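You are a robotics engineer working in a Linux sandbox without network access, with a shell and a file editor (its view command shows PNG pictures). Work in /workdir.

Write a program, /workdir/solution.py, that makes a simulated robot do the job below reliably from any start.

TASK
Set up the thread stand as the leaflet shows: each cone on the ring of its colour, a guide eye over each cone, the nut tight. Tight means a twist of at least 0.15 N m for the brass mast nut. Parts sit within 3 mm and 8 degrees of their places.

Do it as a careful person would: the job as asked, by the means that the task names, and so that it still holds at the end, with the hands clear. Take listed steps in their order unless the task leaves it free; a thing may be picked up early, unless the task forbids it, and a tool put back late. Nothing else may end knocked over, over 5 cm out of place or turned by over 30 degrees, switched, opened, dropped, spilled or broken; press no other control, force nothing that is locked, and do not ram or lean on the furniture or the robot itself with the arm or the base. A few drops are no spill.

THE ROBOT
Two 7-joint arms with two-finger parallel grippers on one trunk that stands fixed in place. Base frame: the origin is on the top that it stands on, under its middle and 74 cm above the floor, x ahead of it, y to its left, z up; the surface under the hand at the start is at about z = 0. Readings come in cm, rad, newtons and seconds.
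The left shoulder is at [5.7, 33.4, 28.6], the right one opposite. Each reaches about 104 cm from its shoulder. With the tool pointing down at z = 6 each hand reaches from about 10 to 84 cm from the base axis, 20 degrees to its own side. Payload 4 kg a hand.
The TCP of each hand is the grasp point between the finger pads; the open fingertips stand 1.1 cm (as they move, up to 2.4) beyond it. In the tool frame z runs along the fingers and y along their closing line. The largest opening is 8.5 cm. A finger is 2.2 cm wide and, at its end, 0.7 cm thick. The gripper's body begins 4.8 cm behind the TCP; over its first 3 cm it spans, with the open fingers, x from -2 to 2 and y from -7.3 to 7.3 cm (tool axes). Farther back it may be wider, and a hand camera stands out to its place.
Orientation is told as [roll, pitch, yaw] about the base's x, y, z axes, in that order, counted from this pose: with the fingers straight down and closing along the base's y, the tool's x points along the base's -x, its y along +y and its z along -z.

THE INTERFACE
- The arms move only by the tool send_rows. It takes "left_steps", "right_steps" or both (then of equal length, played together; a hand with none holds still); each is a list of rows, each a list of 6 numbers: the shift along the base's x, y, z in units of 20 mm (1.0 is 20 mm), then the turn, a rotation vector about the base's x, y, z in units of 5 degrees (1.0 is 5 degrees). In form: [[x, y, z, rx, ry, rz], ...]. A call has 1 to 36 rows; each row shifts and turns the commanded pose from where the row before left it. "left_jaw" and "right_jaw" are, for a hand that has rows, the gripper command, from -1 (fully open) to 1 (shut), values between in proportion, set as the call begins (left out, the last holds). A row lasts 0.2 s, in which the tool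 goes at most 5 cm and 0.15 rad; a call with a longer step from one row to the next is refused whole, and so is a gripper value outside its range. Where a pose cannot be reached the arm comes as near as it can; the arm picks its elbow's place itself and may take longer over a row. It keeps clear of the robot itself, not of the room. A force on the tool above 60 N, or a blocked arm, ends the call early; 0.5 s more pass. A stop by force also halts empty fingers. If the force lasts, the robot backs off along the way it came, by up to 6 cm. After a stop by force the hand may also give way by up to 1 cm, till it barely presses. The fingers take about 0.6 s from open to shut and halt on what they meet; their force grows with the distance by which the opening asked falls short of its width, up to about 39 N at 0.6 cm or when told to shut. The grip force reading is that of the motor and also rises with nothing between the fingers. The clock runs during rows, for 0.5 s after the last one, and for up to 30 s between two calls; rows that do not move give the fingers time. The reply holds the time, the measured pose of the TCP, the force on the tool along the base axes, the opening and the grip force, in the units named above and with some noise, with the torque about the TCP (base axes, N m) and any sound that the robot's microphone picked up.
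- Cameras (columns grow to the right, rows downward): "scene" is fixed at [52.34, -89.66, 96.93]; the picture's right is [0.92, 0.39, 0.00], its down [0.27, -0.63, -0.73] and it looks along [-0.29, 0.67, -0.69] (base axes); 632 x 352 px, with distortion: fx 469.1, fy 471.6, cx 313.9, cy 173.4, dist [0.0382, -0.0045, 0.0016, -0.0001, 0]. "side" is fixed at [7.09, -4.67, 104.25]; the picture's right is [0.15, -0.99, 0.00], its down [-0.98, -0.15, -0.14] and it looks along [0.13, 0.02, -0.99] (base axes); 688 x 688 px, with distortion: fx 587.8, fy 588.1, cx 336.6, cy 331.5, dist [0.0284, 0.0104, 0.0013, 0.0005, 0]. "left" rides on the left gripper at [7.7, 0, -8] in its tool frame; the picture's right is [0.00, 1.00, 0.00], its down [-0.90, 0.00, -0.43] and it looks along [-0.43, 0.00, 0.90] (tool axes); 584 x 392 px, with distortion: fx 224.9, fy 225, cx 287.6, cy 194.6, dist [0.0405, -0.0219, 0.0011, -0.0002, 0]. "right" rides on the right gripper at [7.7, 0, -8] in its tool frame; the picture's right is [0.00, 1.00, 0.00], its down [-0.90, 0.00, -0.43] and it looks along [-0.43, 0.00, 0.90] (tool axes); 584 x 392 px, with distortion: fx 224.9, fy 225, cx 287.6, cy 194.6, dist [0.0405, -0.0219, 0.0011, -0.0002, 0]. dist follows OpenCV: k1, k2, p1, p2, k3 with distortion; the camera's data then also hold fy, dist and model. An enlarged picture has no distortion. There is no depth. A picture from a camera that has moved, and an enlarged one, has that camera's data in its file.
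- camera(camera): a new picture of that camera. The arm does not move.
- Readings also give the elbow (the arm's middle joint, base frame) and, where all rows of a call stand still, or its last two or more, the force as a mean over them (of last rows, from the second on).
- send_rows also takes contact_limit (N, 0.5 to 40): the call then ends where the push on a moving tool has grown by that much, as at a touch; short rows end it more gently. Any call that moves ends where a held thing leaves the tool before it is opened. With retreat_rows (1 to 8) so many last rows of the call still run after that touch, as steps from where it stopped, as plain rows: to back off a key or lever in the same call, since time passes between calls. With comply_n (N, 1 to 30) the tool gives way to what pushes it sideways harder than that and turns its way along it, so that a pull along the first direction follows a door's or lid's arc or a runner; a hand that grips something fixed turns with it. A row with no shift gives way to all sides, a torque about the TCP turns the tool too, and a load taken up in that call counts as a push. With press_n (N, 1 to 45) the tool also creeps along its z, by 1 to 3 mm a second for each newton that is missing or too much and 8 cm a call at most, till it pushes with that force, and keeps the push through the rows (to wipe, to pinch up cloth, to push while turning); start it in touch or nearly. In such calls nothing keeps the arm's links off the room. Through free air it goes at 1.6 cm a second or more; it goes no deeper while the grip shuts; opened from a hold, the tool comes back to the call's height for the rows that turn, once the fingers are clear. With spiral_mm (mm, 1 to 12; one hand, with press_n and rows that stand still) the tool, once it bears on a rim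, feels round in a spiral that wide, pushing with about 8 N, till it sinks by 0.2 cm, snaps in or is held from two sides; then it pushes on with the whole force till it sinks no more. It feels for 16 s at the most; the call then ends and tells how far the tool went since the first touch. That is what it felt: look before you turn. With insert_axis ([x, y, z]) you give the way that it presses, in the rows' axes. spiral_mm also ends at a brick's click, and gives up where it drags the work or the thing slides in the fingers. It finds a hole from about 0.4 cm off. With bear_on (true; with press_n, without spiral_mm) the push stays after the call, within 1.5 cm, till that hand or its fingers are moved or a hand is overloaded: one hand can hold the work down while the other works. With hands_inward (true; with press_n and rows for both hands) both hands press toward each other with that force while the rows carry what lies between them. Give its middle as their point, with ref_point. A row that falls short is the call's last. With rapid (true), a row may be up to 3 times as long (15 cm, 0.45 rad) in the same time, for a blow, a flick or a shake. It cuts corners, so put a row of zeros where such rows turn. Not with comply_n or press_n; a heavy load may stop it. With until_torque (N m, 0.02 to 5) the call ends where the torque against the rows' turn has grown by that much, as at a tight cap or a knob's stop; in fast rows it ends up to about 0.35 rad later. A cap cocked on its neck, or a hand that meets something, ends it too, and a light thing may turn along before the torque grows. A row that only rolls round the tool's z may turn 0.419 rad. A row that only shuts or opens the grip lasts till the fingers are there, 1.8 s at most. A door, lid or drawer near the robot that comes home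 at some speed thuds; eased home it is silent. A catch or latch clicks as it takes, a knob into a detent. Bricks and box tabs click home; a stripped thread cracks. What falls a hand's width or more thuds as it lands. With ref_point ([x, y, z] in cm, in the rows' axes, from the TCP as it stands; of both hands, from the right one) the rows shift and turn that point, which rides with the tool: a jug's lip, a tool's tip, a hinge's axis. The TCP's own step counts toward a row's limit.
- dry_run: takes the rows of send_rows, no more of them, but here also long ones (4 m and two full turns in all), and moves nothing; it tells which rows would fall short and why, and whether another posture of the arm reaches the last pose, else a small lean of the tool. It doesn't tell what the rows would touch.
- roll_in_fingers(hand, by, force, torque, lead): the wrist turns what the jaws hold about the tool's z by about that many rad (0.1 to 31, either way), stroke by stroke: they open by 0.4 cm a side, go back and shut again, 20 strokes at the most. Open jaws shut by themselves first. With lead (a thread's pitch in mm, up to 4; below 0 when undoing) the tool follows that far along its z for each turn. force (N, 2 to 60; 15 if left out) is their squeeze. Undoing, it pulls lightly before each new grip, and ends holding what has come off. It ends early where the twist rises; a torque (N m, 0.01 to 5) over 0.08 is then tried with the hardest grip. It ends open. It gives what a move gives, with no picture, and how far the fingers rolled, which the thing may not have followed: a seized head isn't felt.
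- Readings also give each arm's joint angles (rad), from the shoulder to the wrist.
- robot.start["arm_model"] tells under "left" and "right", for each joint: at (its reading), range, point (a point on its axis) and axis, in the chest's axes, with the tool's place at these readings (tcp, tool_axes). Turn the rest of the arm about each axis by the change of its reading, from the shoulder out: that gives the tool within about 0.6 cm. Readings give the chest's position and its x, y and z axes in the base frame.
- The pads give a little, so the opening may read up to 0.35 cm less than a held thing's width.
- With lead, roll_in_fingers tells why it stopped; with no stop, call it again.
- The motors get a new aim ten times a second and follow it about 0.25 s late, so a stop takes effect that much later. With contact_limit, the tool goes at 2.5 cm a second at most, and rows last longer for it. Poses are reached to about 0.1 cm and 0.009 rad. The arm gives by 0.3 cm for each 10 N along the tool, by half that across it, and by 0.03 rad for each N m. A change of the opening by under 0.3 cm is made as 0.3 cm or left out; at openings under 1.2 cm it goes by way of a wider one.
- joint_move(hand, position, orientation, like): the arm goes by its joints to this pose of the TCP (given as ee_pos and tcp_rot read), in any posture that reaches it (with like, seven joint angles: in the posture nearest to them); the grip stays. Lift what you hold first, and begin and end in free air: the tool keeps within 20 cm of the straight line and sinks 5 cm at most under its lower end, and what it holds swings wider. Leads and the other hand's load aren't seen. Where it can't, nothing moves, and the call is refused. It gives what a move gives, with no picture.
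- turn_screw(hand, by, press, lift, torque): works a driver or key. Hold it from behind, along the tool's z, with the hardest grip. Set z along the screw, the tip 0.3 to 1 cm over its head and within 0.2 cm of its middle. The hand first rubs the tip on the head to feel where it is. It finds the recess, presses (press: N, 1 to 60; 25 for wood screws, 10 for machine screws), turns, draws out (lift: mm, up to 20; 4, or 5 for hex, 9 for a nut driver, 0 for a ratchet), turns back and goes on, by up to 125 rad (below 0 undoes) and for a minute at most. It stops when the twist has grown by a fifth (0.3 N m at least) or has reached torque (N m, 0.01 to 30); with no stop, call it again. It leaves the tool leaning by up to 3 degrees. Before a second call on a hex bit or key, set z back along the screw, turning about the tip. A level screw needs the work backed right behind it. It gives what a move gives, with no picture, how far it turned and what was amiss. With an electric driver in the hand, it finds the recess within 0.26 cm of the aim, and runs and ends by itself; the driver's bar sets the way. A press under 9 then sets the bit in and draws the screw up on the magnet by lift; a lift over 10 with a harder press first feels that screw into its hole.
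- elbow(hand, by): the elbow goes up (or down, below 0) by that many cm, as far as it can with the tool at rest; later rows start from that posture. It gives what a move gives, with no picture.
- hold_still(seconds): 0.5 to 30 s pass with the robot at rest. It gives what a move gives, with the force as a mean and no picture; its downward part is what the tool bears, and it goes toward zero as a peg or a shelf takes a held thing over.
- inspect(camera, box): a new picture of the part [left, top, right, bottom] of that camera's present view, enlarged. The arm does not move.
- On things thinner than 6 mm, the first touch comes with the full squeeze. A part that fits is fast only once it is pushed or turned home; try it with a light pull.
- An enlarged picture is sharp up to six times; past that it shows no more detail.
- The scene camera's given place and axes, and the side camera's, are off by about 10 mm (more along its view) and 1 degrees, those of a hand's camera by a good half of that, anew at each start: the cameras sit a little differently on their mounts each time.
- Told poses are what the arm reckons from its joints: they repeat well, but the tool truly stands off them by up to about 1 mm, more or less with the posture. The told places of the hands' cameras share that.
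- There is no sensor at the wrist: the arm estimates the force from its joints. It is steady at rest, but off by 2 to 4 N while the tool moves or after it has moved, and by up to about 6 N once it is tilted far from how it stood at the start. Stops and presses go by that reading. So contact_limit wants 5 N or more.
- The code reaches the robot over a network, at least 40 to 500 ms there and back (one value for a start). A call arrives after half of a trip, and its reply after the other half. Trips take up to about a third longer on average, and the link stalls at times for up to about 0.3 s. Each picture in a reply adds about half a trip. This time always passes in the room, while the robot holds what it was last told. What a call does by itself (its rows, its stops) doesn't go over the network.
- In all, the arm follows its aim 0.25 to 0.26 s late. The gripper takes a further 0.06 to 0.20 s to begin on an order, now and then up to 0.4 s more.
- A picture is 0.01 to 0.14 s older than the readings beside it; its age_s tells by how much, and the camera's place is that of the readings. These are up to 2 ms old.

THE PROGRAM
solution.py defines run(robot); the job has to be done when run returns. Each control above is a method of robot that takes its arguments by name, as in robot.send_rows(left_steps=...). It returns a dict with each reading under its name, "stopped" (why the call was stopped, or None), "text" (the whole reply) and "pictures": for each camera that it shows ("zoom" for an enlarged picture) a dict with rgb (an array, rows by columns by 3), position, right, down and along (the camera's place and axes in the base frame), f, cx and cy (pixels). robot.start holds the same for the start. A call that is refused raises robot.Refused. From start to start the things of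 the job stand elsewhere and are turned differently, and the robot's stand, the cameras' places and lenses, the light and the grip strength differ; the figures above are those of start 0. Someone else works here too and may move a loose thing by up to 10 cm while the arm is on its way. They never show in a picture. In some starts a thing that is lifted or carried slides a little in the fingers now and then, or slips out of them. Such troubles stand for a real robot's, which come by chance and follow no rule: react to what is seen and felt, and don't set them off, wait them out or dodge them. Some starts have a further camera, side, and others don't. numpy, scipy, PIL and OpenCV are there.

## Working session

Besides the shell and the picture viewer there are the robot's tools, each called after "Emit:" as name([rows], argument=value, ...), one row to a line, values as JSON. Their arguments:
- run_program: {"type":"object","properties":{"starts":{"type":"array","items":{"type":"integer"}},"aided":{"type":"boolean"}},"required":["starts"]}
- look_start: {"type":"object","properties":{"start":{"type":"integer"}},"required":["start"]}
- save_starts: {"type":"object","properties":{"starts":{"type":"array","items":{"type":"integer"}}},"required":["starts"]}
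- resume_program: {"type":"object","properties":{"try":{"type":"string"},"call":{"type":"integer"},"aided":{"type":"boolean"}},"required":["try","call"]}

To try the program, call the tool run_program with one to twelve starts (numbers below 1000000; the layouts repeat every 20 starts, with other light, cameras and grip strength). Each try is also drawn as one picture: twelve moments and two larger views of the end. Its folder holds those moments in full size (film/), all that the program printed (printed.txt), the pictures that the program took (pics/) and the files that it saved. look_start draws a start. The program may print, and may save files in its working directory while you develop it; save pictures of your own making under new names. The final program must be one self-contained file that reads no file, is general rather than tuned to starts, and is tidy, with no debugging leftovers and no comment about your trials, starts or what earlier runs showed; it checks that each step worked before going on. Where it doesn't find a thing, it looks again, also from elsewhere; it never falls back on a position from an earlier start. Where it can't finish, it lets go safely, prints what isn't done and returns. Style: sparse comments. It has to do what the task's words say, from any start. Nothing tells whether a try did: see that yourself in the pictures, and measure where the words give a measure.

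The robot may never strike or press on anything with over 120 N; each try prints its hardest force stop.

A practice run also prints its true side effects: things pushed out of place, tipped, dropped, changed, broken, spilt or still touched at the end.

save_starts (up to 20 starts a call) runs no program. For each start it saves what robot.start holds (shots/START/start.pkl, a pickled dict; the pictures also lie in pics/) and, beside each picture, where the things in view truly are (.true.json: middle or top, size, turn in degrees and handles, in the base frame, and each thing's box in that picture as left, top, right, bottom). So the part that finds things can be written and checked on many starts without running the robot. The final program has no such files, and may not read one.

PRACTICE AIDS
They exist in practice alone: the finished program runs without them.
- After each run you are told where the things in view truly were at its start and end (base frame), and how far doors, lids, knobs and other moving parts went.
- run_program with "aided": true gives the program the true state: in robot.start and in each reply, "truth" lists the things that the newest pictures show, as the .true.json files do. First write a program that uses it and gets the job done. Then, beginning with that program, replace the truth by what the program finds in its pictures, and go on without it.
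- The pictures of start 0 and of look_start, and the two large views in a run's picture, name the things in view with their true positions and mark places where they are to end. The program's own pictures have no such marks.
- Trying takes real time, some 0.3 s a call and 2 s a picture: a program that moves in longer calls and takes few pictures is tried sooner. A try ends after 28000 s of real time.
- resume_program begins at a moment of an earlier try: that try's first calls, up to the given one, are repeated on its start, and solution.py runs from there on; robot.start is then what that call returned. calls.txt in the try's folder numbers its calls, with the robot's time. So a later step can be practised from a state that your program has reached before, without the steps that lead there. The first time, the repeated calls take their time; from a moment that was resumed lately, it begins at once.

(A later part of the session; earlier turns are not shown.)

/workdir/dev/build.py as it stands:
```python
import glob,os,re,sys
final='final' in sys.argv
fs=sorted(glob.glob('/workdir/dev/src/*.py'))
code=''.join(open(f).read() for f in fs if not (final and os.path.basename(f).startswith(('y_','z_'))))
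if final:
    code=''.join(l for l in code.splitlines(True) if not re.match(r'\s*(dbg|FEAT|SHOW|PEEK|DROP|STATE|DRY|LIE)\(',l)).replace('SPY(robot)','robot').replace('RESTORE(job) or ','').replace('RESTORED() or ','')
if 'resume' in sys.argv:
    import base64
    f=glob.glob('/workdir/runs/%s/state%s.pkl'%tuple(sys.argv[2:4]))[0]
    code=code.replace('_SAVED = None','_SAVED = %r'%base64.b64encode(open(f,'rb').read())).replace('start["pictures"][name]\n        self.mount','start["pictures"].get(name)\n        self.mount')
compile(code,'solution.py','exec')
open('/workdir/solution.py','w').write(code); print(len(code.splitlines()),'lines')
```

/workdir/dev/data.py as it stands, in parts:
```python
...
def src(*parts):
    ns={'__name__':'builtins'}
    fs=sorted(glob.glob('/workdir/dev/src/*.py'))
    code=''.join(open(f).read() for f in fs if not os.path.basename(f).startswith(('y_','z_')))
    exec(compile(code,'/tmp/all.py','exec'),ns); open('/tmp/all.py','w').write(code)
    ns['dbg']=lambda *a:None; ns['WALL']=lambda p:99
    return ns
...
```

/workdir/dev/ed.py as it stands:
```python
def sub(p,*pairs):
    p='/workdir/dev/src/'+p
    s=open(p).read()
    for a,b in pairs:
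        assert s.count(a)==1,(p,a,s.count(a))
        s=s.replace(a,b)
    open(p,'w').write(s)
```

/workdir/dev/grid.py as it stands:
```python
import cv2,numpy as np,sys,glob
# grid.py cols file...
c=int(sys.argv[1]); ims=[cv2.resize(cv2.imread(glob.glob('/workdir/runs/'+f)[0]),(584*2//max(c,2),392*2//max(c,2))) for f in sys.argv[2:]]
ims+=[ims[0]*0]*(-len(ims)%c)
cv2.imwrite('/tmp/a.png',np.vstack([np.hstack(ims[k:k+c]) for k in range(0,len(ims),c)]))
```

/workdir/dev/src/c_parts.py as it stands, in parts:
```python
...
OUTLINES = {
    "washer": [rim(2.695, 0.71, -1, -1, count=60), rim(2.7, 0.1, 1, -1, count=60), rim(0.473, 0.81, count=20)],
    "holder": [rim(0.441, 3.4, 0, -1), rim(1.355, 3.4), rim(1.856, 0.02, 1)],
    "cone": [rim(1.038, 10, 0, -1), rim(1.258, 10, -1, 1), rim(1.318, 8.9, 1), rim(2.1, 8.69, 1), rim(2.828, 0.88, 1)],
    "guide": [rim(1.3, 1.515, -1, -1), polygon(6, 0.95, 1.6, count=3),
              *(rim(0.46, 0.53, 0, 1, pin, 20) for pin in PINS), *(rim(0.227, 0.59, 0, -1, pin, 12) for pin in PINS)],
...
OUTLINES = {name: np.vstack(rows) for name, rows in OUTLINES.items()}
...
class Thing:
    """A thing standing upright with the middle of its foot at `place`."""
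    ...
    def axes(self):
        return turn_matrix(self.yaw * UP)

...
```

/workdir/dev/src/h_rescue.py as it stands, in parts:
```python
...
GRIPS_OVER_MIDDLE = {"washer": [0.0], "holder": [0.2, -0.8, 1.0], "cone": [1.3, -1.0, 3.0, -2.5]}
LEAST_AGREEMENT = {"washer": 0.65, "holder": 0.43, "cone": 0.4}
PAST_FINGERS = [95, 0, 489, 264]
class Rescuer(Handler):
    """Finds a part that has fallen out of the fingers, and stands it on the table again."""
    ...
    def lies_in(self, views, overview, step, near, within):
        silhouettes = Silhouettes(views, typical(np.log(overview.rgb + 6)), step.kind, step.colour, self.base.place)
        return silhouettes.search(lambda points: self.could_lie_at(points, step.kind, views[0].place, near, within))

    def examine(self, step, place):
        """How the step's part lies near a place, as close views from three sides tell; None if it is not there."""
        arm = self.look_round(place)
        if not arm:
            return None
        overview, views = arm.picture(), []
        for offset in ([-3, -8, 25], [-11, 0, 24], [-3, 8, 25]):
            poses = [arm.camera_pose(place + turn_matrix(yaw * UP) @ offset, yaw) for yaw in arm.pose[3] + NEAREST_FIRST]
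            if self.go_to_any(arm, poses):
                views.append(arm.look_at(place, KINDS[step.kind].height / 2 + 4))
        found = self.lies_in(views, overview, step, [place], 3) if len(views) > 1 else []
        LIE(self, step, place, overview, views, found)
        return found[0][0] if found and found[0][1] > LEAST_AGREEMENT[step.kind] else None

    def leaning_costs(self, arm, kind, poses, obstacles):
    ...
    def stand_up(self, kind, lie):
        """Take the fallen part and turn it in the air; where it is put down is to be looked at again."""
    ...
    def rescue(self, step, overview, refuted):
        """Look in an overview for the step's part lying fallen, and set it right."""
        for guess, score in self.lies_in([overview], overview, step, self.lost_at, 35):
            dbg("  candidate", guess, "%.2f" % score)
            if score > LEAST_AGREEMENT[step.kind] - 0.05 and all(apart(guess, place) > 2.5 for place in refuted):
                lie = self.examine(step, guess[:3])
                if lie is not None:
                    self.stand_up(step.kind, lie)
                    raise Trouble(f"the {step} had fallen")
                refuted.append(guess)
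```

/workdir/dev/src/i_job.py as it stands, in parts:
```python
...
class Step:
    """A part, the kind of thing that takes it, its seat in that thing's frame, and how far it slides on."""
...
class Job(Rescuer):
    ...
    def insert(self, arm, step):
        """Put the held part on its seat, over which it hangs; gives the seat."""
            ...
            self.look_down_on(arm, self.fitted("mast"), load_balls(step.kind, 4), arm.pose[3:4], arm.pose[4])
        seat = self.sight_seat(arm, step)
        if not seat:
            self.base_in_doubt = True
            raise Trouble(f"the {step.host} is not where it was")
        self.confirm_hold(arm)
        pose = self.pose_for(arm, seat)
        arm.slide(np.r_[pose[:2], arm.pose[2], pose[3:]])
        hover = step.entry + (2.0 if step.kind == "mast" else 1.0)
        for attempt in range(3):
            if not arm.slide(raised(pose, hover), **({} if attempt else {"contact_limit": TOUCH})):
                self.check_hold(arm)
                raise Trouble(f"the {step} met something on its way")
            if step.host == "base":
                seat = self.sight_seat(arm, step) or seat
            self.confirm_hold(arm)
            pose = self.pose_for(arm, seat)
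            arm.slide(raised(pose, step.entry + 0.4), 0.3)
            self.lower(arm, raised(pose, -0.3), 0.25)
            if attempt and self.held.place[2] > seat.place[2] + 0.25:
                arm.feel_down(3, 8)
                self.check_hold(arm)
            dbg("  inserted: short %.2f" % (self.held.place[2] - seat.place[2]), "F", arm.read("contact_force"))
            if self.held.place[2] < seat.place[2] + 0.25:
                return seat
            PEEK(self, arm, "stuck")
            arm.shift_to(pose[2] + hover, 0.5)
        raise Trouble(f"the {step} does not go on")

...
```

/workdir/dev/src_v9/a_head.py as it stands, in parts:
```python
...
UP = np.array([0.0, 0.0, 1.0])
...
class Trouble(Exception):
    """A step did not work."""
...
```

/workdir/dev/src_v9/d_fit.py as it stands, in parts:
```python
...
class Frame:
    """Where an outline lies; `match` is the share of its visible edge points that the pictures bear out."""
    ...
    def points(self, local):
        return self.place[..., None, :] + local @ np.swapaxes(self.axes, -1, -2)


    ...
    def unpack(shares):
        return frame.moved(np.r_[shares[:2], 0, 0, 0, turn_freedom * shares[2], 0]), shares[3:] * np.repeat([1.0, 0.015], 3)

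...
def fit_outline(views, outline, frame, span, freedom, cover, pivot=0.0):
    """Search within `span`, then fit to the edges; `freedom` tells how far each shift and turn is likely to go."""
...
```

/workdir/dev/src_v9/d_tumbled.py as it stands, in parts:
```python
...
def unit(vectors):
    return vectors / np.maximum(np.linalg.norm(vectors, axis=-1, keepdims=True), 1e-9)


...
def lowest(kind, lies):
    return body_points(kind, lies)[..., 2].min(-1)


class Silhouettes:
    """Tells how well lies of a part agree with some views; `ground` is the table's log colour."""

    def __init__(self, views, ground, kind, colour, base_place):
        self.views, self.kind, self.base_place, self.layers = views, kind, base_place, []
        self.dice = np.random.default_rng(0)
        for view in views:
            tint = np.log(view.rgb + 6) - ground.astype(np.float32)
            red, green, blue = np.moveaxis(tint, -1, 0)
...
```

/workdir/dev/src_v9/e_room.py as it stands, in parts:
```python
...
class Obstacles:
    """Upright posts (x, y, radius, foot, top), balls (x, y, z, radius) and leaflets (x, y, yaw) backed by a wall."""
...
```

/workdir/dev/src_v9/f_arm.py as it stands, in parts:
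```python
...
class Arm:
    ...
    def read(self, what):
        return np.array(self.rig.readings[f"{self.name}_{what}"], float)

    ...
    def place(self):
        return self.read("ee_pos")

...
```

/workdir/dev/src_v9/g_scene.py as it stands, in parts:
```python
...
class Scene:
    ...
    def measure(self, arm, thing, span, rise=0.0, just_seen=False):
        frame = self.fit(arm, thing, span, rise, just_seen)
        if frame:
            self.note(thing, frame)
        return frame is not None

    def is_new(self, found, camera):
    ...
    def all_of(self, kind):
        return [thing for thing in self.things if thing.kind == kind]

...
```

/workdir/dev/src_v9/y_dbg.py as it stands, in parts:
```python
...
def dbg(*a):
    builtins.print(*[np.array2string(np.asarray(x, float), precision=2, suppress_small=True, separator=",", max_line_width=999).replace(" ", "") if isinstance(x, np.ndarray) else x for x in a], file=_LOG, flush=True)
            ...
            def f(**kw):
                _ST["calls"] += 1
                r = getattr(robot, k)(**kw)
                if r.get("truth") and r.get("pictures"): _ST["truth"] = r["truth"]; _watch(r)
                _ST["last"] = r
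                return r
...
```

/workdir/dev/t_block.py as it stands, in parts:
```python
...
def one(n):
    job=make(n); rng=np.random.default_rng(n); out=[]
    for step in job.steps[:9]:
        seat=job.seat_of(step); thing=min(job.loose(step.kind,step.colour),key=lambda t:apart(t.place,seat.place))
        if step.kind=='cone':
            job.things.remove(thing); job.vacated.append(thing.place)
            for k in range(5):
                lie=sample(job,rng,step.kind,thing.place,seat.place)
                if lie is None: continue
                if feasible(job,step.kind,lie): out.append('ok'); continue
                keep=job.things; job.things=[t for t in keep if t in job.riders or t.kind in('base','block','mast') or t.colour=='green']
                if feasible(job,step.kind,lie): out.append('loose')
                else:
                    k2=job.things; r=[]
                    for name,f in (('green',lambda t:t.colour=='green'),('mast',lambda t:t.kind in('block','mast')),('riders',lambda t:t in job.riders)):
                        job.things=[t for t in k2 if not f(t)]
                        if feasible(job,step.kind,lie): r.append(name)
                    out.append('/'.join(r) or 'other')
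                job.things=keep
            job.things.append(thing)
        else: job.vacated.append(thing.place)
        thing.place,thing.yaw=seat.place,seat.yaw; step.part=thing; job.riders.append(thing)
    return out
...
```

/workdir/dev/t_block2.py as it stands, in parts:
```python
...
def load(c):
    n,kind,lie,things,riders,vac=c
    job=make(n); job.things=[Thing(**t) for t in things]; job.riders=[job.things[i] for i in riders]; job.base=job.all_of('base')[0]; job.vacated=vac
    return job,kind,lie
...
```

```bash
cd /workdir/dev; cat > t_wash.py <<'E'
import sys,time; sys.path.insert(0,'/workdir/dev')
from data import *; from fallen_data import *
from multiprocessing import Pool
S=src(); S['SHOW']=lambda *a:None; globals().update({k:v for k,v in S.items() if not k.startswith('__')})
FS=sorted(glob.glob('/workdir/runs/*/lie*.pkl'))
def job_of(e):
    job=Rescuer.__new__(Rescuer); job.things=[Thing(**t) for t in e['things']]; job.leaflets=e['leaflets']; job.base=job.all_of('base')[0]; job.fallen_balls=[]; job.arms=[]
    return job
def one(f):
    e=pickle.load(open(f,'rb'))
    if e['kind']!='washer' or len(e['near'])<2: return None
    job=job_of(e); views=[unpack(S,w) for w in e['near']]; full=unpack(S,e['full'])
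    step=Step(e['kind'],'',None,0,e['colour'])
    found=job.lies_in(views,full,step,[e['place']],3)
    t=e['true']
    if t is None:
        cands=[np.array([24.1,-8.55,1.55])]
        if int(f[-7:-4])>42: cands=[e['lie'][:3]]
        t=dict(centre=cands[0],tilt=-1)
    res=[]
    for lie,sc in found[:3]:
        axis=lie[3:]*np.sign(lie[5]); x=unit(np.cross([0.3,1,0],axis))
        fr=Frame(lie[:3]-0.4*axis,np.column_stack([x,np.cross(axis,x),axis]))
        fr=fit_outline(views,OUTLINES['washer'],fr,[0.3,0.3,0.3,0.15,0.15,0],[0.5,0.5,0.5,0.2,0.2,0],Obstacles([],[],[]),0.4)
        res.append((round(fr.match,2),round(sc,2),np.linalg.norm(fr.points(0.4*UP[None])[0]-t['centre']).round(2),round(np.degrees(np.arccos(fr.axes[2,2])))))
    return np.linalg.norm((e['place']-t['centre'])[:2])<3,"%s %s true tilt %d: "%(f.split('/')[-2][9:],f[-7:-4],t['tilt'])+' '.join('(m%.2f s%.2f e%.2f t%d)'%r for r in res),len(res)
if __name__=='__main__':
    R=[r for r in Pool(2).map(one,FS) if r]
    for r in R:
        if r[0]: print('T',r[1])
    for r in R:
        if not r[0] and r[2]: print('F',r[1])
E
time python3 t_wash.py
```

```text
T 342 077 true tilt 9: (m0.87 s0.83 e0.12 t9)
T 342 083 true tilt 9: (m0.89 s0.85 e0.09 t9) (m0.89 s0.85 e0.09 t9) (m0.90 s0.85 e0.09 t9)
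T 343 078 true tilt 9: (m0.70 s0.83 e0.09 t9) (m0.71 s0.83 e0.09 t9) (m0.70 s0.83 e0.09 t9)
T 346 069 true tilt 0: (m0.98 s0.90 e0.06 t0)
T 346 096 true tilt 22: (m0.91 s0.84 e0.09 t23)
T 346 101 true tilt 23: (m0.88 s0.84 e0.07 t24) (m0.88 s0.84 e0.07 t24) (m0.88 s0.84 e0.07 t24)
T 347 053 true tilt 47: (m0.86 s0.86 e0.12 t47) (m0.85 s0.86 e0.12 t47) (m0.85 s0.86 e0.13 t47)
T 347 058 true tilt 47: (m0.97 s0.87 e0.08 t47) (m0.97 s0.87 e0.08 t47) (m0.97 s0.87 e0.08 t47)
T 347 083 true tilt 22: (m0.75 s0.81 e0.07 t23) (m0.75 s0.81 e0.07 t23) (m0.76 s0.81 e0.07 t23)
T 348 064 true tilt 0: (m0.99 s0.90 e0.12 t0)
T 348 096 true tilt 27: (m0.75 s0.65 e0.12 t27) (m0.73 s0.65 e0.12 t27) (m0.74 s0.65 e0.12 t27)
T 348 101 true tilt 0: 
T 348 117 true tilt 27: (m0.79 s0.79 e0.08 t27) (m0.79 s0.78 e0.08 t27) (m0.79 s0.78 e0.08 t27)
T 349 065 true tilt 0: (m0.97 s0.86 e0.04 t0)
T 415 005 true tilt -1: (m0.85 s0.42 e0.03 t26) (m0.85 s0.42 e0.03 t26) (m0.86 s0.42 e0.03 t26)
T 415 042 true tilt -1: (m0.85 s0.66 e0.08 t26) (m0.85 s0.65 e0.08 t26) (m0.87 s0.64 e0.08 t26)
T 415 046 true tilt -1: (m0.93 s0.75 e0.07 t0)
T 415 050 true tilt -1: (m0.86 s0.83 e0.10 t1)
T 415 054 true tilt -1: (m0.85 s0.73 e0.22 t1)
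T 415 058 true tilt -1: (m0.94 s0.71 e0.10 t1)
T 415 062 true tilt -1: (m0.74 s0.77 e0.11 t1)
T 415 066 true tilt -1: (m0.88 s0.81 e0.21 t1)
T 415 070 true tilt -1: 
T 415 072 true tilt -1: (m0.91 s0.83 e0.07 t1)
F 343 072 true tilt 9: (m0.00 s0.07 e44.33 t58)
F 343 073 true tilt 9: (m0.04 s0.39 e49.51 t72) (m0.04 s0.37 e48.45 t45)
F 348 102 true tilt 27: (m0.22 s0.40 e19.15 t96) (m0.20 s0.35 e21.50 t98) (m0.23 s0.33 e21.37 t60)
F 348 103 true tilt 27: (m0.22 s0.39 e18.46 t63) (m0.20 s0.38 e18.45 t61) (m0.21 s0.37 e18.88 t92)
F 415 004 true tilt -1: (m0.15 s0.16 e35.81 t70) (m0.14 s0.16 e36.17 t72) (m0.20 s0.15 e37.21 t74)
F 415 006 true tilt -1: (m0.26 s0.10 e32.09 t88)
F 415 008 true tilt -1: (m0.18 s0.44 e4.81 t85)
F 415 011 true tilt -1: (m0.15 s0.07 e20.10 t91) (m0.25 s0.04 e19.63 t89)
F 415 018 true tilt -1: (m0.30 s0.35 e24.78 t68) (m0.21 s0.34 e24.96 t87) (m0.23 s0.33 e25.82 t91)
F 415 020 true tilt -1: (m0.21 s0.22 e28.76 t61) (m0.15 s0.21 e28.64 t58) (m0.22 s0.20 e30.53 t66)
F 415 022 true tilt -1: (m0.23 s0.45 e2.85 t62) (m0.20 s0.44 e2.29 t79)
F 415 031 true tilt -1: (m0.19 s0.28 e52.86 t56) (m0.21 s0.27 e51.95 t74) (m0.25 s0.21 e51.95 t78)
F 415 033 true tilt -1: (m0.21 s0.44 e22.09 t64) (m0.21 s0.44 e21.96 t62) (m0.21 s0.29 e21.36 t87)
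F 415 034 true tilt -1: (m0.24 s0.47 e21.80 t90) (m0.19 s0.35 e21.43 t68) (m0.18 s0.33 e21.62 t51)
F 415 035 true tilt -1: (m0.24 s0.57 e33.28 t87)
real	2m0.646s
user	2m31.697s
sys	0m21.439s
```

```bash
cd /workdir; python3 - <<'E'
import glob,re,collections
c=collections.Counter()
for f in sorted(glob.glob('/workdir/runs/0*_start*/dbg.txt')):
    run=int(f.split('/')[-2][:3])
    if run<19 or run in (22,23,24,25,29,30,31): continue
    txt=open(f).read()
    for m in re.finditer(r'^pick (\w+) (\S+) (\w+) \[([-\d.]+),.*?(?=^pick |^STEP |\Z)',txt,re.S|re.M):
        b=m.group(0)
        s=[float(x) for x in re.findall(r'inserted: short (\S+)',b)]
        if s: c[m.group(1),'n']+=1
        if s and s[0]>0.25: print(f.split('/')[-2],m.group(1),m.group(4),s)
        if m.group(1)=='washer':
            h=re.findall(r'hold washer (\S+) (\S+) sq (\S+) match (\S+) #\d+ c(\d+)(.*)',b)
            for a,b2 in zip(h,h[1:]):
                if a[4]==b2[4] and float(b2[3])>float(a[3])+0.08 and float(b2[3])>0.62: print('   slid',f.split('/')[-2],a[:4],b2[:4],b2[5],s)
print(c)
E
```

```text
   slid 019_start262 ('[-0.09,0.09,-0.01]', '[1.17,5.23,0.]', '4.97', '0.82') ('[0.04,0.09,-0.18]', '[1.6,-5.1,0.02]', '5.10', '0.91')  true-err [0.12, -0.27, -0.05] [-0.26]
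019_start264 holder 22. [2.9, -0.07]
019_start275 washer 0. [3.63, -0.14]
   slid 019_start275 ('[-0.05,0.02,0.]', '[-0.5,-3.51,-0.]', '4.88', '0.59') ('[0.03,0.02,-0.01]', '[-0.9,-68.37,-0.07]', '4.88', '0.83')  true-err [0.15, -0.04, -0.06] [3.63, -0.14]
020_start281 holder 0. [2.95, 0.05]
020_start293 washer -30. [3.12]
   slid 020_start294 ('[0.11,0.02,0.01]', '[-0.95,-8.56,-0.]', '5.20', '0.56') ('[0.18,0.01,-0.07]', '[0.46,-49.83,0.01]', '5.16', '0.65')  true-err [-0.18, -0.07, -0.24] [-0.21]
020_start297 washer 0. [3.01, -0.11]
   slid 020_start297 ('[-0.02,-0.05,0.]', '[-0.41,-4.06,-0.]', '4.96', '0.55') ('[0.06,-0.06,-0.01]', '[-5.73,-72.94,-0.27]', '5.00', '0.93')  true-err [0.09, -0.07, -0.06] [3.01, -0.11]
   slid 020_start297 ('[0.04,0.01,0.01]', '[0.81,-5.19,-0.]', '5.16', '0.69') ('[-0.02,0.01,0.15]', '[1.64,-6.73,-0.]', '5.05', '0.94')  true-err [0.09, -0.06, -0.02] [-0.16]
   slid 020_start298 ('[-0.37,0.04,-0.]', '[0.12,0.1,-0.]', '4.68', '0.43') ('[-0.22,0.02,-0.66]', '[-1.72,223.32,0.21]', '4.93', '0.81')  true-err [0.24, 0.14, 1.04] []
020_start319 mast 0. [2.59, 1.71, -1.22]
   slid 021_start321 ('[0.21,-0.,0.01]', '[1.96,-9.68,0.01]', '5.11', '0.52') ('[-0.06,0.01,0.24]', '[2.68,3.37,-0.03]', '4.95', '0.66')  true-err [0.04, -0.14, 0.1] [-0.17]
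021_start322 mast 0. [2.64, 2.55, 2.48]
021_start323 washer -8. [3.02, -0.2]
   slid 021_start323 ('[-0.08,0.01,0.]', '[-0.35,-2.58,-0.]', '4.96', '0.55') ('[0.01,0.02,0.03]', '[6.11,-67.32,0.13]', '5.02', '0.96')  true-err [-0.1, -0.04, -0.0] [3.02, -0.2]
   slid 021_start325 ('[0.14,-0.02,0.]', '[0.34,-6.39,0.]', '5.19', '0.63') ('[0.68,-0.03,-0.64]', '[-0.22,-91.25,-0.01]', '5.45', '0.81')  true-err [-0.63, 0.01, -0.75] [-0.16]
026_start352 washer -8. [0.77]
   slid 026_start352 ('[-0.44,-0.01,-0.]', '[-1.09,0.84,0.]', '5.10', '0.39') ('[-0.84,-0.01,0.21]', '[-3.59,127.49,0.35]', '4.78', '0.75')  [0.77]
026_start353 mast 0. [2.62, 2.58, 2.56]
026_start355 washer -22. [3.37, 0.05]
   slid 026_start355 ('[-0.22,-0.06,-0.]', '[1.52,3.49,-0.]', '4.70', '0.35') ('[0.11,-0.05,0.27]', '[2.61,-234.97,0.4]', '5.14', '0.93')  [3.37, 0.05]
026_start357 washer 15. [2.97, -0.08]
   slid 026_start357 ('[0.04,0.04,-0.]', '[-1.33,0.98,0.]', '5.07', '0.60') ('[-0.02,0.02,0.31]', '[-0.22,-19.21,-0.]', '4.95', '0.85')  [2.97, -0.08]
   slid 026_start357 ('[0.02,-0.04,0.]', '[-1.58,-1.43,0.]', '4.95', '0.68') ('[0.13,-0.04,-0.27]', '[-2.61,-81.88,-0.09]', '5.09', '0.92')  [2.97, -0.08]
026_start357 washer 15. [3.56, -0.03]
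   slid 026_start357 ('[0.04,0.01,0.]', '[-0.78,-1.41,-0.]', '5.06', '0.63') ('[0.05,0.01,0.13]', '[-4.93,-105.97,-0.39]', '5.02', '0.99')  [3.56, -0.03]
034_start415 washer 0. [3.55, 0.76, 0.77]
   slid 034_start415 ('[-0.03,0.12,0.]', '[-1.02,-0.92,0.]', '4.98', '0.79') ('[0.2,0.14,-0.35]', '[-1.66,-60.44,-0.07]', '5.17', '0.96')  [3.55, 0.76, 0.77]
   slid 034_start415 ('[0.12,-0.04,-0.]', '[0.11,0.58,-0.]', '5.17', '0.41') ('[-0.02,-0.08,0.96]', '[0.4,-441.62,0.12]', '5.06', '0.83')  [3.55, 0.76, 0.77]
   slid 034_start415 ('[0.,-0.,-0.]', '[0.46,0.22,-0.]', '4.96', '0.77') ('[0.05,0.01,-0.19]', '[-0.59,-39.26,-0.03]', '5.07', '0.94')  [3.55, 0.76, 0.77]
   slid 034_start415 ('[0.09,0.,0.]', '[1.92,-2.68,0.]', '5.08', '0.77') ('[0.1,0.,0.01]', '[1.62,-74.11,0.06]', '5.07', '0.88')  [3.55, 0.76, 0.77]
   slid 034_start415 ('[-0.01,-0.13,-0.]', '[-0.67,-0.3,0.]', '4.60', '0.38') ('[-0.1,-0.1,-0.63]', '[0.35,168.74,-0.04]', '4.86', '0.74')  [3.55, 0.76, 0.77]
Counter({('washer', 'n'): 146, ('holder', 'n'): 143, ('cone', 'n'): 136, ('mast', 'n'): 45, ('guide', 'n'): 43, ('nut', 'n'): 43})
```

```bash
cd /workdir/dev; python3 - <<'E'
from ed import sub
sub('d_tumbled.py',
('''class Silhouettes:''','''def washer_match(views, lie):
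    """The share of a lying washer's edges that the views bear out."""
    axis = lie[3:] * np.sign(lie[5])
    across = unit(np.cross([0.3, 1, 0], axis))
    frame = Frame(lie[:3] - 0.4 * axis, np.column_stack([across, np.cross(axis, across), axis]))
    return fit_outline(views, OUTLINES["washer"], frame, [0.3, 0.3, 0.3, 0.15, 0.15, 0], [0.5, 0.5, 0.5, 0.2, 0.2, 0],
                       Obstacles([], [], []), 0.4).match


class Silhouettes:'''))
sub('h_rescue.py',
('LEAST_AGREEMENT = {"washer": 0.65,','LEAST_AGREEMENT = {"washer": 0.6,'),
('''        return found[0][0] if found and found[0][1] > LEAST_AGREEMENT[step.kind] else None
''','''        for lie, score in found[:1]:
            if (washer_match(views, lie) if step.kind == "washer" else score) > LEAST_AGREEMENT[step.kind]:
                return lie
        return None

    def note_if_upright(self, step, lie):
        thing = Thing(step.kind, lie[:3] * [1, 1, 0], colour=step.colour)
        upright = (abs(lie[5]) if step.kind == "washer" else lie[5]) > 0.99 and lowest(step.kind, lie) < 1.2
        upright = upright and self.is_new(thing, self.arm.place) and self.measure(self.arm, thing, 0.5, 0.3)
        self.things += [thing] * upright
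        return upright
'''),
('''                if lie is not None:
                    self.stand_up(step.kind, lie)
                    raise Trouble(f"the {step} had fallen")
                refuted.append(guess)
''','''                if lie is None:
                    refuted.append(guess)
                elif self.note_if_upright(step, lie):
                    return
                else:
                    self.stand_up(step.kind, lie)
                    raise Trouble(f"the {step} had fallen")
'''))
sub('i_job.py',
('''        hover = step.entry + (2.0 if step.kind == "mast" else 1.0)
''','''        hover = step.entry + (2.0 if step.kind == "mast" else 1.0)
        # Fingertips that stand out below a washer meet the disc first; it slides down the rest of its pin.
        home = seat.place[2] + (1.2 if step.kind == "washer" else 0.25)
'''),
('if attempt and self.held.place[2] > seat.place[2] + 0.25:','if attempt and self.held.place[2] > home:'),
('if self.held.place[2] < seat.place[2] + 0.25:','if self.held.place[2] < home:'))
E
grep -n "def insert" -A36 src/i_job.py; grep -n "frame = self.fit(arm, host" -B3 -A8 src/i_job.py | head -5
```

```text
140:    def insert(self, arm, step):
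141-        """Put the held part on its seat, over which it hangs; gives the seat."""
142-        if step.host != "base":
143-            self.look_down_on(arm, self.fitted("mast"), load_balls(step.kind, 4), arm.pose[3:4], arm.pose[4])
144-        seat = self.sight_seat(arm, step)
145-        if not seat:
146-            self.base_in_doubt = True
147-            raise Trouble(f"the {step.host} is not where it was")
148-        self.confirm_hold(arm)
149-        pose = self.pose_for(arm, seat)
150-        arm.slide(np.r_[pose[:2], arm.pose[2], pose[3:]])
151-        hover = step.entry + (2.0 if step.kind == "mast" else 1.0)
152-        # Fingertips that stand out below a washer meet the disc first; it slides down the rest of its pin.
153-        home = seat.place[2] + (1.2 if step.kind == "washer" else 0.25)
154-        for attempt in range(3):
155-            if not arm.slide(raised(pose, hover), **({} if attempt else {"contact_limit": TOUCH})):
156-                self.check_hold(arm)
157-                raise Trouble(f"the {step} met something on its way")
158-            if step.host == "base":
159-                seat = self.sight_seat(arm, step) or seat
160-            self.confirm_hold(arm)
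161-            pose = self.pose_for(arm, seat)
162-            arm.slide(raised(pose, step.entry + 0.4), 0.3)
163-            self.lower(arm, raised(pose, -0.3), 0.25)
164-            if attempt and self.held.place[2] > home:
165-                arm.feel_down(3, 8)
166-                self.check_hold(arm)
167-            dbg("  inserted: short %.2f" % (self.held.place[2] - seat.place[2]), "F", arm.read("contact_force"))
168-            if self.held.place[2] < home:
169-                return seat
170-            PEEK(self, arm, "stuck")
171-            arm.shift_to(pose[2] + hover, 0.5)
172-        raise Trouble(f"the {step} does not go on")
173-
174-    def sits(self, arm, thing):
175-        frame = self.fit(arm, thing, 0.5, 0.3)
176-        return bool(frame) and np.abs(frame.place - thing.place).max() < 0.3
130-    def sight_seat(self, arm, step):
131-        """The seat as the camera of the carrying hand sees it."""
132-        host = self.fitted(step.host)
133:        frame = self.fit(arm, host, 0.5, 0.2 * (step.host == "base")) or self.fit(arm, host, 2.5, 0.2)
134-        if not frame:
```

```bash
cd /workdir; python3 dev/build.py resume 033_start415 999
```

```text
2142 lines
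```

Emit:
resume_program(try="032_start415", call=262)

```text
start 415: the program crashed; ended at 389 s after 75 calls; force stops 0; side effects: none; picture: runs/035_start415/film.png
truly, at the start (base frame, cm): thread stand base middle [32.2, -2.6, 2.7], turned 5.0 degrees; felt washer middle [10.3, 17.3, 0.4], turned -131.0 degrees; cone holder middle [8.5, -15.4, 1.7], turned 43.0 degrees; felt washer middle [15.6, 31.8, 0.4], turned -56.0 degrees; cone holder middle [30.4, 15.3, 1.7], turned -119.0 degrees; felt washer middle [24.8, 27.4, 0.4], turned 81.0 degrees; cone holder middle [10.6, -22.5, 1.7], turned -32.0 degrees; blue thread cone middle [34.4, 40.8, 5.0], turned -41.0 degrees; red thread cone middle [31.4, -17.9, 5.0], turned 0.0 degrees; yellow thread cone middle [47.7, 27.4, 5.0], turned -179.0 degrees; stand mast middle [45.4, 13.9, 10.1], turned -122.0 degrees; thread guide middle [26.0, -30.5, 0.8], turned 76.0 degrees; brass mast nut middle [14.6, -1.2, 0.7], turned 59.0 degrees; green thread cone middle [48.0, -17.0, 5.0], turned 90.0 degrees; leaflet middle [63.0, 0.9, 13.3], turned -87.0 degrees; mast block middle [45.4, 13.9, 1.8], turned -122.0 degrees
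truly, at the end (base frame, cm): thread stand base middle [32.2, -2.6, 2.7], turned 5.0 degrees; felt washer middle [31.7, 2.9, 1.8], turned 174.0 degrees; cone holder middle [8.5, -15.4, 1.7], turned 43.0 degrees; felt washer middle [24.1, -8.5, 1.5], turned -91.0 degrees; cone holder middle [30.4, 15.3, 1.7], turned -119.0 degrees; felt washer middle [37.0, -4.8, 1.8], turned 92.0 degrees; cone holder middle [10.6, -22.5, 1.7], turned -32.0 degrees; blue thread cone middle [34.4, 40.8, 5.0], turned -41.0 degrees; red thread cone middle [31.4, -17.9, 5.0], turned 0.0 degrees; yellow thread cone middle [47.7, 27.4, 5.0], turned -179.0 degrees; stand mast middle [45.4, 13.9, 10.1], turned -122.0 degrees; thread guide middle [26.0, -30.5, 0.8], turned 76.0 degrees; brass mast nut middle [14.6, -1.2, 0.7], turned 59.0 degrees; green thread cone middle [48.0, -17.0, 5.0], turned 90.0 degrees; chest section middle [27.8, -49.5, 1.2], turned -79.0 degrees; hip section middle [37.8, -49.5, 1.2], turned -102.0 degrees
Traceback (most recent call last):
  File "solution.py", line 2028, in run
    job.keep_at(job.fit_part, step)
    ~~~~~~~~~~~^^^^^^^^^^^^^^^^^^^^
  File "solution.py", line 2008, in keep_at
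    if action(*arguments):
       ~~~~~~^^^^^^^^^^^^
  File "solution.py", line 1905, in fit_part
    self.take_stock(step)
    ~~~~~~~~~~~~~~~^^^^^^
  File "solution.py", line 1843, in take_stock
    self.rescue(step, overview, refuted)
    ~~~~~~~~~~~^^^^^^^^^^^^^^^^^^^^^^^^^
  File "solution.py", line 1713, in rescue
    lie = self.examine(step, guess[:3])
  File "solution.py", line 1598, in examine
    if (washer_match(views, lie) if step.kind == "washer" else score) > LEAST_AGREEMENT[step.kind]:
        ~~~~~~~~~~~~^^^^^^^^^^^^
  File "solution.py", line 623, in washer_match
    return fit_outline(views, OUTLINES["washer"], frame, [0.3, 0.3, 0.3, 0.15, 0.15, 0], [0.5, 0.5, 0.5, 0.2, 0.2, 0],
           ~~~~~~~~~~~^^^^^^^^^^^^^^^^^^^^^^^^^^^^^^^^^^^^^^^^^^^^^^^^^^^^^^^^^^^^^^^^^^^^^^^^^^^^^^^^^^^^^^^^^^^^^^^^
  File "solution.py", line 586, in fit_outline
    frame = stage(views, visible, frame, np.r_[limits, 0.0][:7], pivot)
  File "solution.py", line 564, in refine_outline
    SHOW(views, visible, fitted, edges)
    ~~~~^^^^^^^^^^^^^^^^^^^^^^^^^^^^^^^
  File "solution.py", line 2094, in SHOW
    cv2.imwrite("fit%03d%s.jpg" % (_ST["n"], "ab"[i]), im[:, :, ::-1])
                                             ~~~~^^^
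IndexError: string index out of range
```

```bash
cd /workdir; sed -i 's/"ab"\[i\]/"abc"[i]/' dev/src/y_dbg.py; python3 dev/build.py resume 033_start415 999
```

```text
2142 lines
```

Emit:
resume_program(try="032_start415", call=262)

```text
start 415: the program crashed; ended at 405 s after 85 calls; force stops 0; side effects: none; picture: runs/036_start415/film.png
truly, at the start (base frame, cm): thread stand base middle [32.2, -2.6, 2.7], turned 5.0 degrees; felt washer middle [10.3, 17.3, 0.4], turned -131.0 degrees; cone holder middle [8.5, -15.4, 1.7], turned 43.0 degrees; felt washer middle [15.6, 31.8, 0.4], turned -56.0 degrees; cone holder middle [30.4, 15.3, 1.7], turned -119.0 degrees; felt washer middle [24.8, 27.4, 0.4], turned 81.0 degrees; cone holder middle [10.6, -22.5, 1.7], turned -32.0 degrees; blue thread cone middle [34.4, 40.8, 5.0], turned -41.0 degrees; red thread cone middle [31.4, -17.9, 5.0], turned 0.0 degrees; yellow thread cone middle [47.7, 27.4, 5.0], turned -179.0 degrees; stand mast middle [45.4, 13.9, 10.1], turned -122.0 degrees; thread guide middle [26.0, -30.5, 0.8], turned 76.0 degrees; brass mast nut middle [14.6, -1.2, 0.7], turned 59.0 degrees; green thread cone middle [48.0, -17.0, 5.0], turned 90.0 degrees; leaflet middle [63.0, 0.9, 13.3], turned -87.0 degrees; mast block middle [45.4, 13.9, 1.8], turned -122.0 degrees
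truly, at the end (base frame, cm): thread stand base middle [32.2, -2.6, 2.7], turned 5.0 degrees; felt washer middle [31.7, 2.9, 1.8], turned 174.0 degrees; cone holder middle [8.5, -15.4, 1.7], turned 43.0 degrees; felt washer middle [24.1, -8.5, 1.5], turned -91.0 degrees; cone holder middle [30.4, 15.3, 1.7], turned -119.0 degrees; felt washer middle [37.0, -4.8, 1.8], turned 92.0 degrees; cone holder middle [10.6, -22.5, 1.7], turned -32.0 degrees; blue thread cone middle [34.4, 40.8, 5.0], turned -41.0 degrees; red thread cone middle [31.4, -17.9, 5.0], turned 0.0 degrees; yellow thread cone middle [47.7, 27.4, 5.0], turned -179.0 degrees; stand mast middle [45.4, 13.9, 10.1], turned -122.0 degrees; thread guide middle [26.0, -30.5, 0.8], turned 76.0 degrees; brass mast nut middle [14.6, -1.2, 0.7], turned 59.0 degrees; green thread cone middle [48.0, -17.0, 5.0], turned 90.0 degrees; mast block middle [45.4, 13.9, 1.8], turned -122.0 degrees; form plate middle [26.5, -62.5, 1.3], turned -84.0 degrees
Traceback (most recent call last):
  File "solution.py", line 2028, in run
    job.keep_at(job.fit_part, step)
    ~~~~~~~~~~~^^^^^^^^^^^^^^^^^^^^
  File "solution.py", line 2008, in keep_at
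    if action(*arguments):
       ~~~~~~^^^^^^^^^^^^
  File "solution.py", line 1905, in fit_part
    self.take_stock(step)
    ~~~~~~~~~~~~~~~^^^^^^
  File "solution.py", line 1843, in take_stock
    self.rescue(step, overview, refuted)
    ~~~~~~~~~~~^^^^^^^^^^^^^^^^^^^^^^^^^
  File "solution.py", line 1716, in rescue
    elif self.note_if_upright(step, lie):
         ~~~~~~~~~~~~~~~~~~~~^^^^^^^^^^^
  File "solution.py", line 1606, in note_if_upright
    self.things += [thing] * upright
                   ~~~~~~~~^~~~~~~~~
TypeError: can't multiply sequence by non-int of type 'numpy.bool'
```

```bash
cd /workdir/dev; python3 - <<'E'
from ed import sub
sub('h_rescue.py',
('''    def note_if_upright(self, step, lie):
        thing = Thing(step.kind, lie[:3] * [1, 1, 0], colour=step.colour)
        upright = (abs(lie[5]) if step.kind == "washer" else lie[5]) > 0.99 and lowest(step.kind, lie) < 1.2
        upright = upright and self.is_new(thing, self.arm.place) and self.measure(self.arm, thing, 0.5, 0.3)
        self.things += [thing] * upright
        return upright
''','''    def as_standing(self, step, lie):
        """The part as a thing to be picked up as usual, if it has landed upright on the table."""
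        thing = Thing(step.kind, lie[:3] * [1, 1, 0], colour=step.colour)
        upright = (abs(lie[5]) if step.kind == "washer" else lie[5]) > 0.99 and lowest(step.kind, lie) < 1.2
        return thing if upright and self.is_new(thing, self.arm.place) and self.measure(self.arm, thing, 0.5, 0.3) else None
'''),
('''                elif self.note_if_upright(step, lie):
''','''                elif thing := self.as_standing(step, lie):
                    self.things.append(thing)
'''))
E
cd ..; python3 dev/build.py resume 033_start415 999
```

```text
2142 lines
```

Emit:
resume_program(try="032_start415", call=262)

```text
start 415: the program ran to its end; ended at 1304 s after 541 calls; force stops 0; side effects: none; picture: runs/037_start415/film.png
truly, at the start (base frame, cm): thread stand base middle [32.2, -2.6, 2.7], turned 5.0 degrees; felt washer middle [10.3, 17.3, 0.4], turned -131.0 degrees; cone holder middle [8.5, -15.4, 1.7], turned 43.0 degrees; felt washer middle [15.6, 31.8, 0.4], turned -56.0 degrees; cone holder middle [30.4, 15.3, 1.7], turned -119.0 degrees; felt washer middle [24.8, 27.4, 0.4], turned 81.0 degrees; cone holder middle [10.6, -22.5, 1.7], turned -32.0 degrees; blue thread cone middle [34.4, 40.8, 5.0], turned -41.0 degrees; red thread cone middle [31.4, -17.9, 5.0], turned 0.0 degrees; yellow thread cone middle [47.7, 27.4, 5.0], turned -179.0 degrees; stand mast middle [45.4, 13.9, 10.1], turned -122.0 degrees; thread guide middle [26.0, -30.5, 0.8], turned 76.0 degrees; brass mast nut middle [14.6, -1.2, 0.7], turned 59.0 degrees; green thread cone middle [48.0, -17.0, 5.0], turned 90.0 degrees; leaflet middle [63.0, 0.9, 13.3], turned -87.0 degrees; mast block middle [45.4, 13.9, 1.8], turned -122.0 degrees
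truly, at the end (base frame, cm): thread stand base middle [32.2, -2.6, 2.7], turned 5.0 degrees; felt washer middle [31.7, 2.9, 1.8], turned 174.0 degrees; cone holder middle [31.8, 2.8, 3.9], turned 32.0 degrees; felt washer middle [27.8, -5.7, 1.8], turned -87.0 degrees; cone holder middle [37.1, -4.9, 3.9], turned -130.0 degrees; felt washer middle [37.0, -4.8, 1.8], turned 92.0 degrees; cone holder middle [27.8, -5.6, 3.9], turned -35.0 degrees; blue thread cone middle [31.8, 2.8, 7.2], turned -104.0 degrees; red thread cone middle [27.8, -5.6, 7.2], turned -10.0 degrees; yellow thread cone middle [37.1, -4.9, 7.2], turned 141.0 degrees; stand mast middle [32.2, -2.6, 10.7], turned -116.0 degrees; thread guide middle [31.1, -3.3, 18.2], turned 124.0 degrees; brass mast nut middle [32.2, -2.6, 19.7], turned 68.0 degrees; form plate middle [26.5, -62.5, 1.3], turned -84.0 degrees; chest section middle [27.8, -49.5, 1.2], turned -79.0 degrees; belly section middle [36.1, -62.0, 1.2], turned -95.0 degrees
Trying again: the washer had fallen.
Trying again: the washer slipped out of the fingers.
Trying again: the washer does not sit right in the fingers.
Trying again: the washer slipped out of the fingers.
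The thread stand is set up.
```

```bash
cd /workdir; sed -n '1,/^STEP holder/p' runs/037_start415/dbg.txt | grep -v -E "^    dry|lookout|^  fit (cone|base)|candidate|ELBOW" | sed -n '/TROUBLE the washer had/,$p' | sed 's/miss \S* \S* F/F/; s/sag.* o / o /; s/stopped in row//; s/; the commanded pose.*//' | cut -c1-150 | grep -v -E "o 7.0[0-9]* *$|o 8.5[0-9]* *$" | head -90
```

```text
TROUBLE the washer had fallen
STEP washer 415.8 c310 real 112
    move right [25.76,-19.91,42.01,-0.64,0.] F [0.7,-1.4,0.]  o 6.59  
    move right [20.06,-15.57,28.,0.3,0.] F [1.4,-0.4,1.6]  o 6.59  
  fit washer  [19.02,-16.02,0.] yaw 0.000 match 0.99 #10 c323
    move right [24.75,-8.34,28.,0.3,0.] F [0.6,-0.9,-0.1]  o 6.59  
    move right [23.29,-58.08,42.,-1.96,0.] F [-0.3,0.4,0.3]  o 6.59  
pick washer [19.02,-16.02,0.] left [0.,30.]
  fit washer  [18.95,-16.07,0.03] yaw 0.000 match 0.91 #11 c337
  fit washer  [18.93,-16.08,0.02] yaw 0.000 match 0.86 #12 c340
    move left [18.94,-16.08,2.22,0.52,0.] F [-0.9,3.2,0.8]  o 5.04  3 (left hand): the held thing left the tool
    move left [18.97,-16.1,2.21,0.52,0.] F [1.,4.4,-0.6]  o 4.89  3 (left hand): the held thing left the tool
  gripped 4.89 2.
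    move left [18.98,-16.13,6.72,0.52,0.] F [-0.5,2.1,-2.2]  o 4.89  
  hold washer [-0.29,0.16,0.] [0.08,-0.15,0.] sq 5.04 match 0.08 #13 c345
  hold washer [-0.72,-0.05,-0.66] [-0.7,180.83,0.09] sq 4.71 match 0.19 #14 c345
DROP washer [18.98,-16.13,6.73] 3.46 times; it has an f, cx and cy of its own
  picture #15
  picture #16
    move left [18.98,-16.13,6.72,0.52,0.] F [-0.6,2.1,-2.2]  o 6.96  
TROUBLE the washer slipped out of the fingers
    move left [18.98,-16.13,15.72,0.52,0.] F [0.,1.8,-2.]  o 6.96  
STEP washer 476.3 c349 real 152
    move left [33.46,52.6,42.,2.46,0.] F [0.,1.6,-0.5]  o 6.96  
    move right [18.67,-16.73,28.,-1.96,0.] F [1.1,-0.4,0.8]  o 6.59  
    move right [31.94,-3.25,28.,-1.96,0.] F [0.5,-0.7,-1.1]  o 6.59  
  fit washer  [28.17,-6.14,1.74] yaw -0.437 match 0.19 #17 c364
    move right [18.76,-16.58,28.01,-1.96,0.] F [0.,0.6,1.2]  o 6.59  
    move right [9.84,-17.25,18.38,-1.96,0.] F [0.4,-0.6,-0.3]  o 6.59  
    move right [20.28,-12.88,17.38,-1.96,0.] F [0.6,-2.7,3.7]  o 6.59  
    move right [24.64,-23.32,18.38,-1.96,0.] F [0.7,0.7,2.]  o 6.59  
  LIE washer [18.99,-16.14,0.49] tilt 178 az -105 score 0.84 views 3 #18 c376
  fit washer  [18.96,-16.14,0.06] yaw 0.000 match 0.91 #20 c377
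    move right [23.29,-58.08,42.,-3.42,0.] F [-0.2,0.7,2.9]  o 6.59  
pick washer [18.96,-16.14,0.] left [8.,37.5]
  fit washer  [18.93,-16.16,0.03] yaw 0.000 match 0.97 #21 c383
    move left [18.81,-16.26,15.85,0.65,0.14] F [-2.9,1.,-2.3]  o 6.96  
    move left [18.81,-16.26,4.47,0.65,0.14] F [-0.8,1.5,-0.9]  o 6.96  
  fit washer  [18.93,-16.19,-0.] yaw 0.000 match 0.85 #22 c386
    move left [18.8,-16.29,2.35,0.65,0.14] F [0.,2.7,-1.4]  o 6.96  
    move left [18.8,-16.29,2.35,0.65,0.14] F [0.2,3.1,-1.5]  o 5.19  3 (left hand): the held thing left the tool
    move left [18.8,-16.27,2.28,0.65,0.15] F [-0.6,1.3,-0.7]  o 4.91  
  gripped 4.91 4.4
    move left [18.8,-16.27,6.85,0.65,0.15] F [-3.6,0.8,-2.6]  o 4.89  3 (left hand): the held thing left the tool
  hold washer [-0.35,0.07,-0.] [0.04,0.51,-0.] sq 4.39 match 0.21 #23 c391
  hold washer [-0.71,0.04,-0.49] [-3.06,205.47,0.38] sq 4.71 match 0.82 #24 c391
    let down [4.39,4.5,5.5,6.5,8.5,8.5,8.5,6.9]
    move left [27.77,-5.8,9.74,0.87,-0.08] F [-1.9,2.9,-2.5]  o 4.89  
  hold washer [0.27,-0.02,-0.] [0.51,0.67,-0.] sq 5.06 match 0.21 #26 c395
  hold washer [0.23,0.26,0.73] [-0.07,87.89,-0.04] sq 5.15 match 0.23 #27 c395
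TROUBLE the washer does not sit right in the fingers
    move left [27.78,-5.79,16.34,0.87,-0.08] F [-1.9,2.9,-1.7]  o 4.89  
    let down [13.51,10.51,7.51,5.5,4.5]
    move left [18.89,-16.29,7.34,0.65,-0.08] F [-0.9,1.3,-2.7]  o 4.89  
  hold washer [-0.03,-0.05,-0.] [-0.23,0.12,-0.] sq 4.30 match 0.10 #28 c399
  hold washer [-1.09,-0.09,-0.51] [1.09,252.14,-0.31] sq 4.77 match 0.19 #29 c399
    move left [18.89,-16.29,7.32,0.65,-0.08] F [-1.4,2.,-3.1]  o 4.89  
    move left [18.89,-16.29,4.34,0.65,-0.08] F [-0.4,1.8,-2.4]  o 4.89  
    move left [18.89,-16.29,2.79,0.65,-0.08] F [-2.,2.,-1.4]  o 4.89  
    move left [18.9,-16.3,2.81,0.66,-0.08] F [-2.1,1.3,-3.]  o 6.59  
    move left [18.9,-16.3,16.34,0.66,-0.08] F [-0.2,1.6,-2.]  o 6.59  
STEP washer 553.9 c404 real 206
    move left [34.98,51.31,42.,2.54,-0.01] F [-1.2,0.,-0.2]  o 6.59  
    move left [23.53,58.03,42.,2.94,0.] F [1.6,0.7,-0.7]  o 6.59  
    move right [18.25,-16.,28.,-3.42,0.] F [0.2,-1.,0.4]  o 6.59  
  fit washer  [18.83,-16.12,0.] yaw 0.000 match 0.99 #30 c416
    move right [27.15,-5.44,28.,-3.42,0.] F [1.3,-1.2,2.3]  o 6.59  
    move right [23.29,-58.08,42.,-5.31,0.] F [0.5,-1.3,3.3]  o 6.59  
pick washer [18.83,-16.12,0.] left [-8.,22.5]
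  fit washer  [18.9,-16.18,-0.04] yaw 0.000 match 0.87 #31 c430
  fit washer  [18.85,-16.2,0.02] yaw 0.000 match 0.85 #32 c433
    move left [19.01,-16.15,2.35,0.39,-0.14] F [-1.7,3.,-2.5]  o 5.04  3 (left hand): the held thing left the tool
    move left [19.,-16.2,2.36,0.39,-0.14] F [-1.8,3.,-2.4]  o 5.17  3 (left hand): the held thing left the tool
  gripped 5.17 1.
    move left [19.01,-16.2,6.85,0.39,-0.14] F [-0.8,2.1,-1.5]  o 4.84  5 (left hand): the held thing left the tool
  hold washer [-0.3,-0.12,-0.] [-0.66,0.33,-0.] sq 5.27 match 0.06 #33 c438
  hold washer [-0.66,0.2,-0.82] [0.42,242.91,-0.06] sq 5.42 match 0.24 #34 c438
DROP washer [18.99,-16.19,6.45] 3.65 times; it has an f, cx and cy of its own
  picture #35
  picture #36
TROUBLE the washer slipped out of the fingers
STEP washer 608.4 c442 real 243
    move right [25.2,-20.01,41.99,-0.49,0.] F [0.6,-1.8,0.2]  o 6.59  
    move right [19.46,-15.89,28.,0.45,0.] F [-0.3,-2.7,0.4]  o 6.59  
    move right [32.89,-2.34,28.,0.45,0.] F [0.7,-1.7,1.4]  o 6.59  
  fit washer  [28.52,-5.54,1.51] yaw -0.440 match 0.16 #37 c458
    move right [19.48,-15.94,28.01,0.45,0.] F [-1.5,-0.6,1.6]  o 6.59  
    move right [22.96,-24.57,18.34,-0.07,0.] F [-0.5,-2.2,1.7]  o 6.59  
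    move right [15.56,-16.01,17.34,-0.07,0.] F [1.5,-1.5,1.]  o 6.59  
    move right [24.12,-8.61,18.34,-0.07,0.] F [-0.4,-1.7,3.1]  o 6.59  
```

```bash
cd /workdir; ls dev dev/old* 2>/dev/null | head -90 | tr '\n' ' '; ls runs | head -40 | tr '\n' ' '; grep -l -i "squeeze" dev/*.py | head; grep -h '"washer": Kind' dev/src_v*/c_parts.py
```

```text
dev: build.py collect.py data.py dims.py ed.py exlib.py fallen_data.py grid.py grips.py holds.py l.sh layouts.py log.sh m1.py m2.py m3.py m4.py mont.py show.py src src_v1 src_v2 src_v3 src_v4 src_v5 src_v6 src_v7 src_v8 src_v9 t_369.py t_block.py t_block2.py t_block3.py t_block4.py t_fallen.py t_find.py t_fit.py t_lie.py t_reach.py t_right.py t_slips.py t_wash.py t_wrist.py vis0.py z_exp_drop.py z_exp_rescue.py z_exp_washer.py 002_start2 003_start0 004_start0 005_start0 006_start25 006_start26 006_start39 007_start104 007_start127 007_start152 007_start173 007_start194 007_start40 007_start61 007_start83 008_start0 009_start0 010_start0 011_start0 012_start0 013_start1 013_start10 013_start16 013_start3 013_start8 013_start9 014_start13 014_start14 014_start16 014_start19 014_start4 014_start5 014_start6 014_start7 014_start9 015_start0 015_start5 015_start7 016_start202 016_start204 dev/z_exp_washer.py
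    "washer": Kind([(2.7, 0.8)], 0, 0.18, 5.4, 0.55),
    "washer": Kind([(2.7, 0.8)], 0, 0.18, 5.4, 0.55),
    "washer": Kind([(2.7, 0.8)], 0, 0.18, 5.4, 0.55),
    "washer": Kind([(2.7, 0.8)], 0, 0.18, 5.4, 0.55),
    "washer": Kind([(2.7, 0.8)], 0, 0.18, 5.4, 0.55),
    "washer": Kind([(2.7, 0.8)], 0, 0.18, 5.4, 0.55),
    "washer": Kind([(2.7, 0.8)], 0, 0.18, 5.4, 0.55),
    "washer": Kind([(2.7, 0.8)], 0, 0.18, 5.4, 0.55),
    "washer": Kind([(2.7, 0.8)], 0, 0.18, 5.4, 0.55),
```

```bash
cd /workdir; P=037_start415; python3 dev/grid.py 3 $P/fit012a.jpg $P/fit013a.jpg $P/fit015a.jpg $P/fit022a.jpg $P/fit024a.jpg $P/fit026a.jpg $P/fit032a.jpg $P/fit033a.jpg $P/fit035a.jpg
```

```text
(no output)
```

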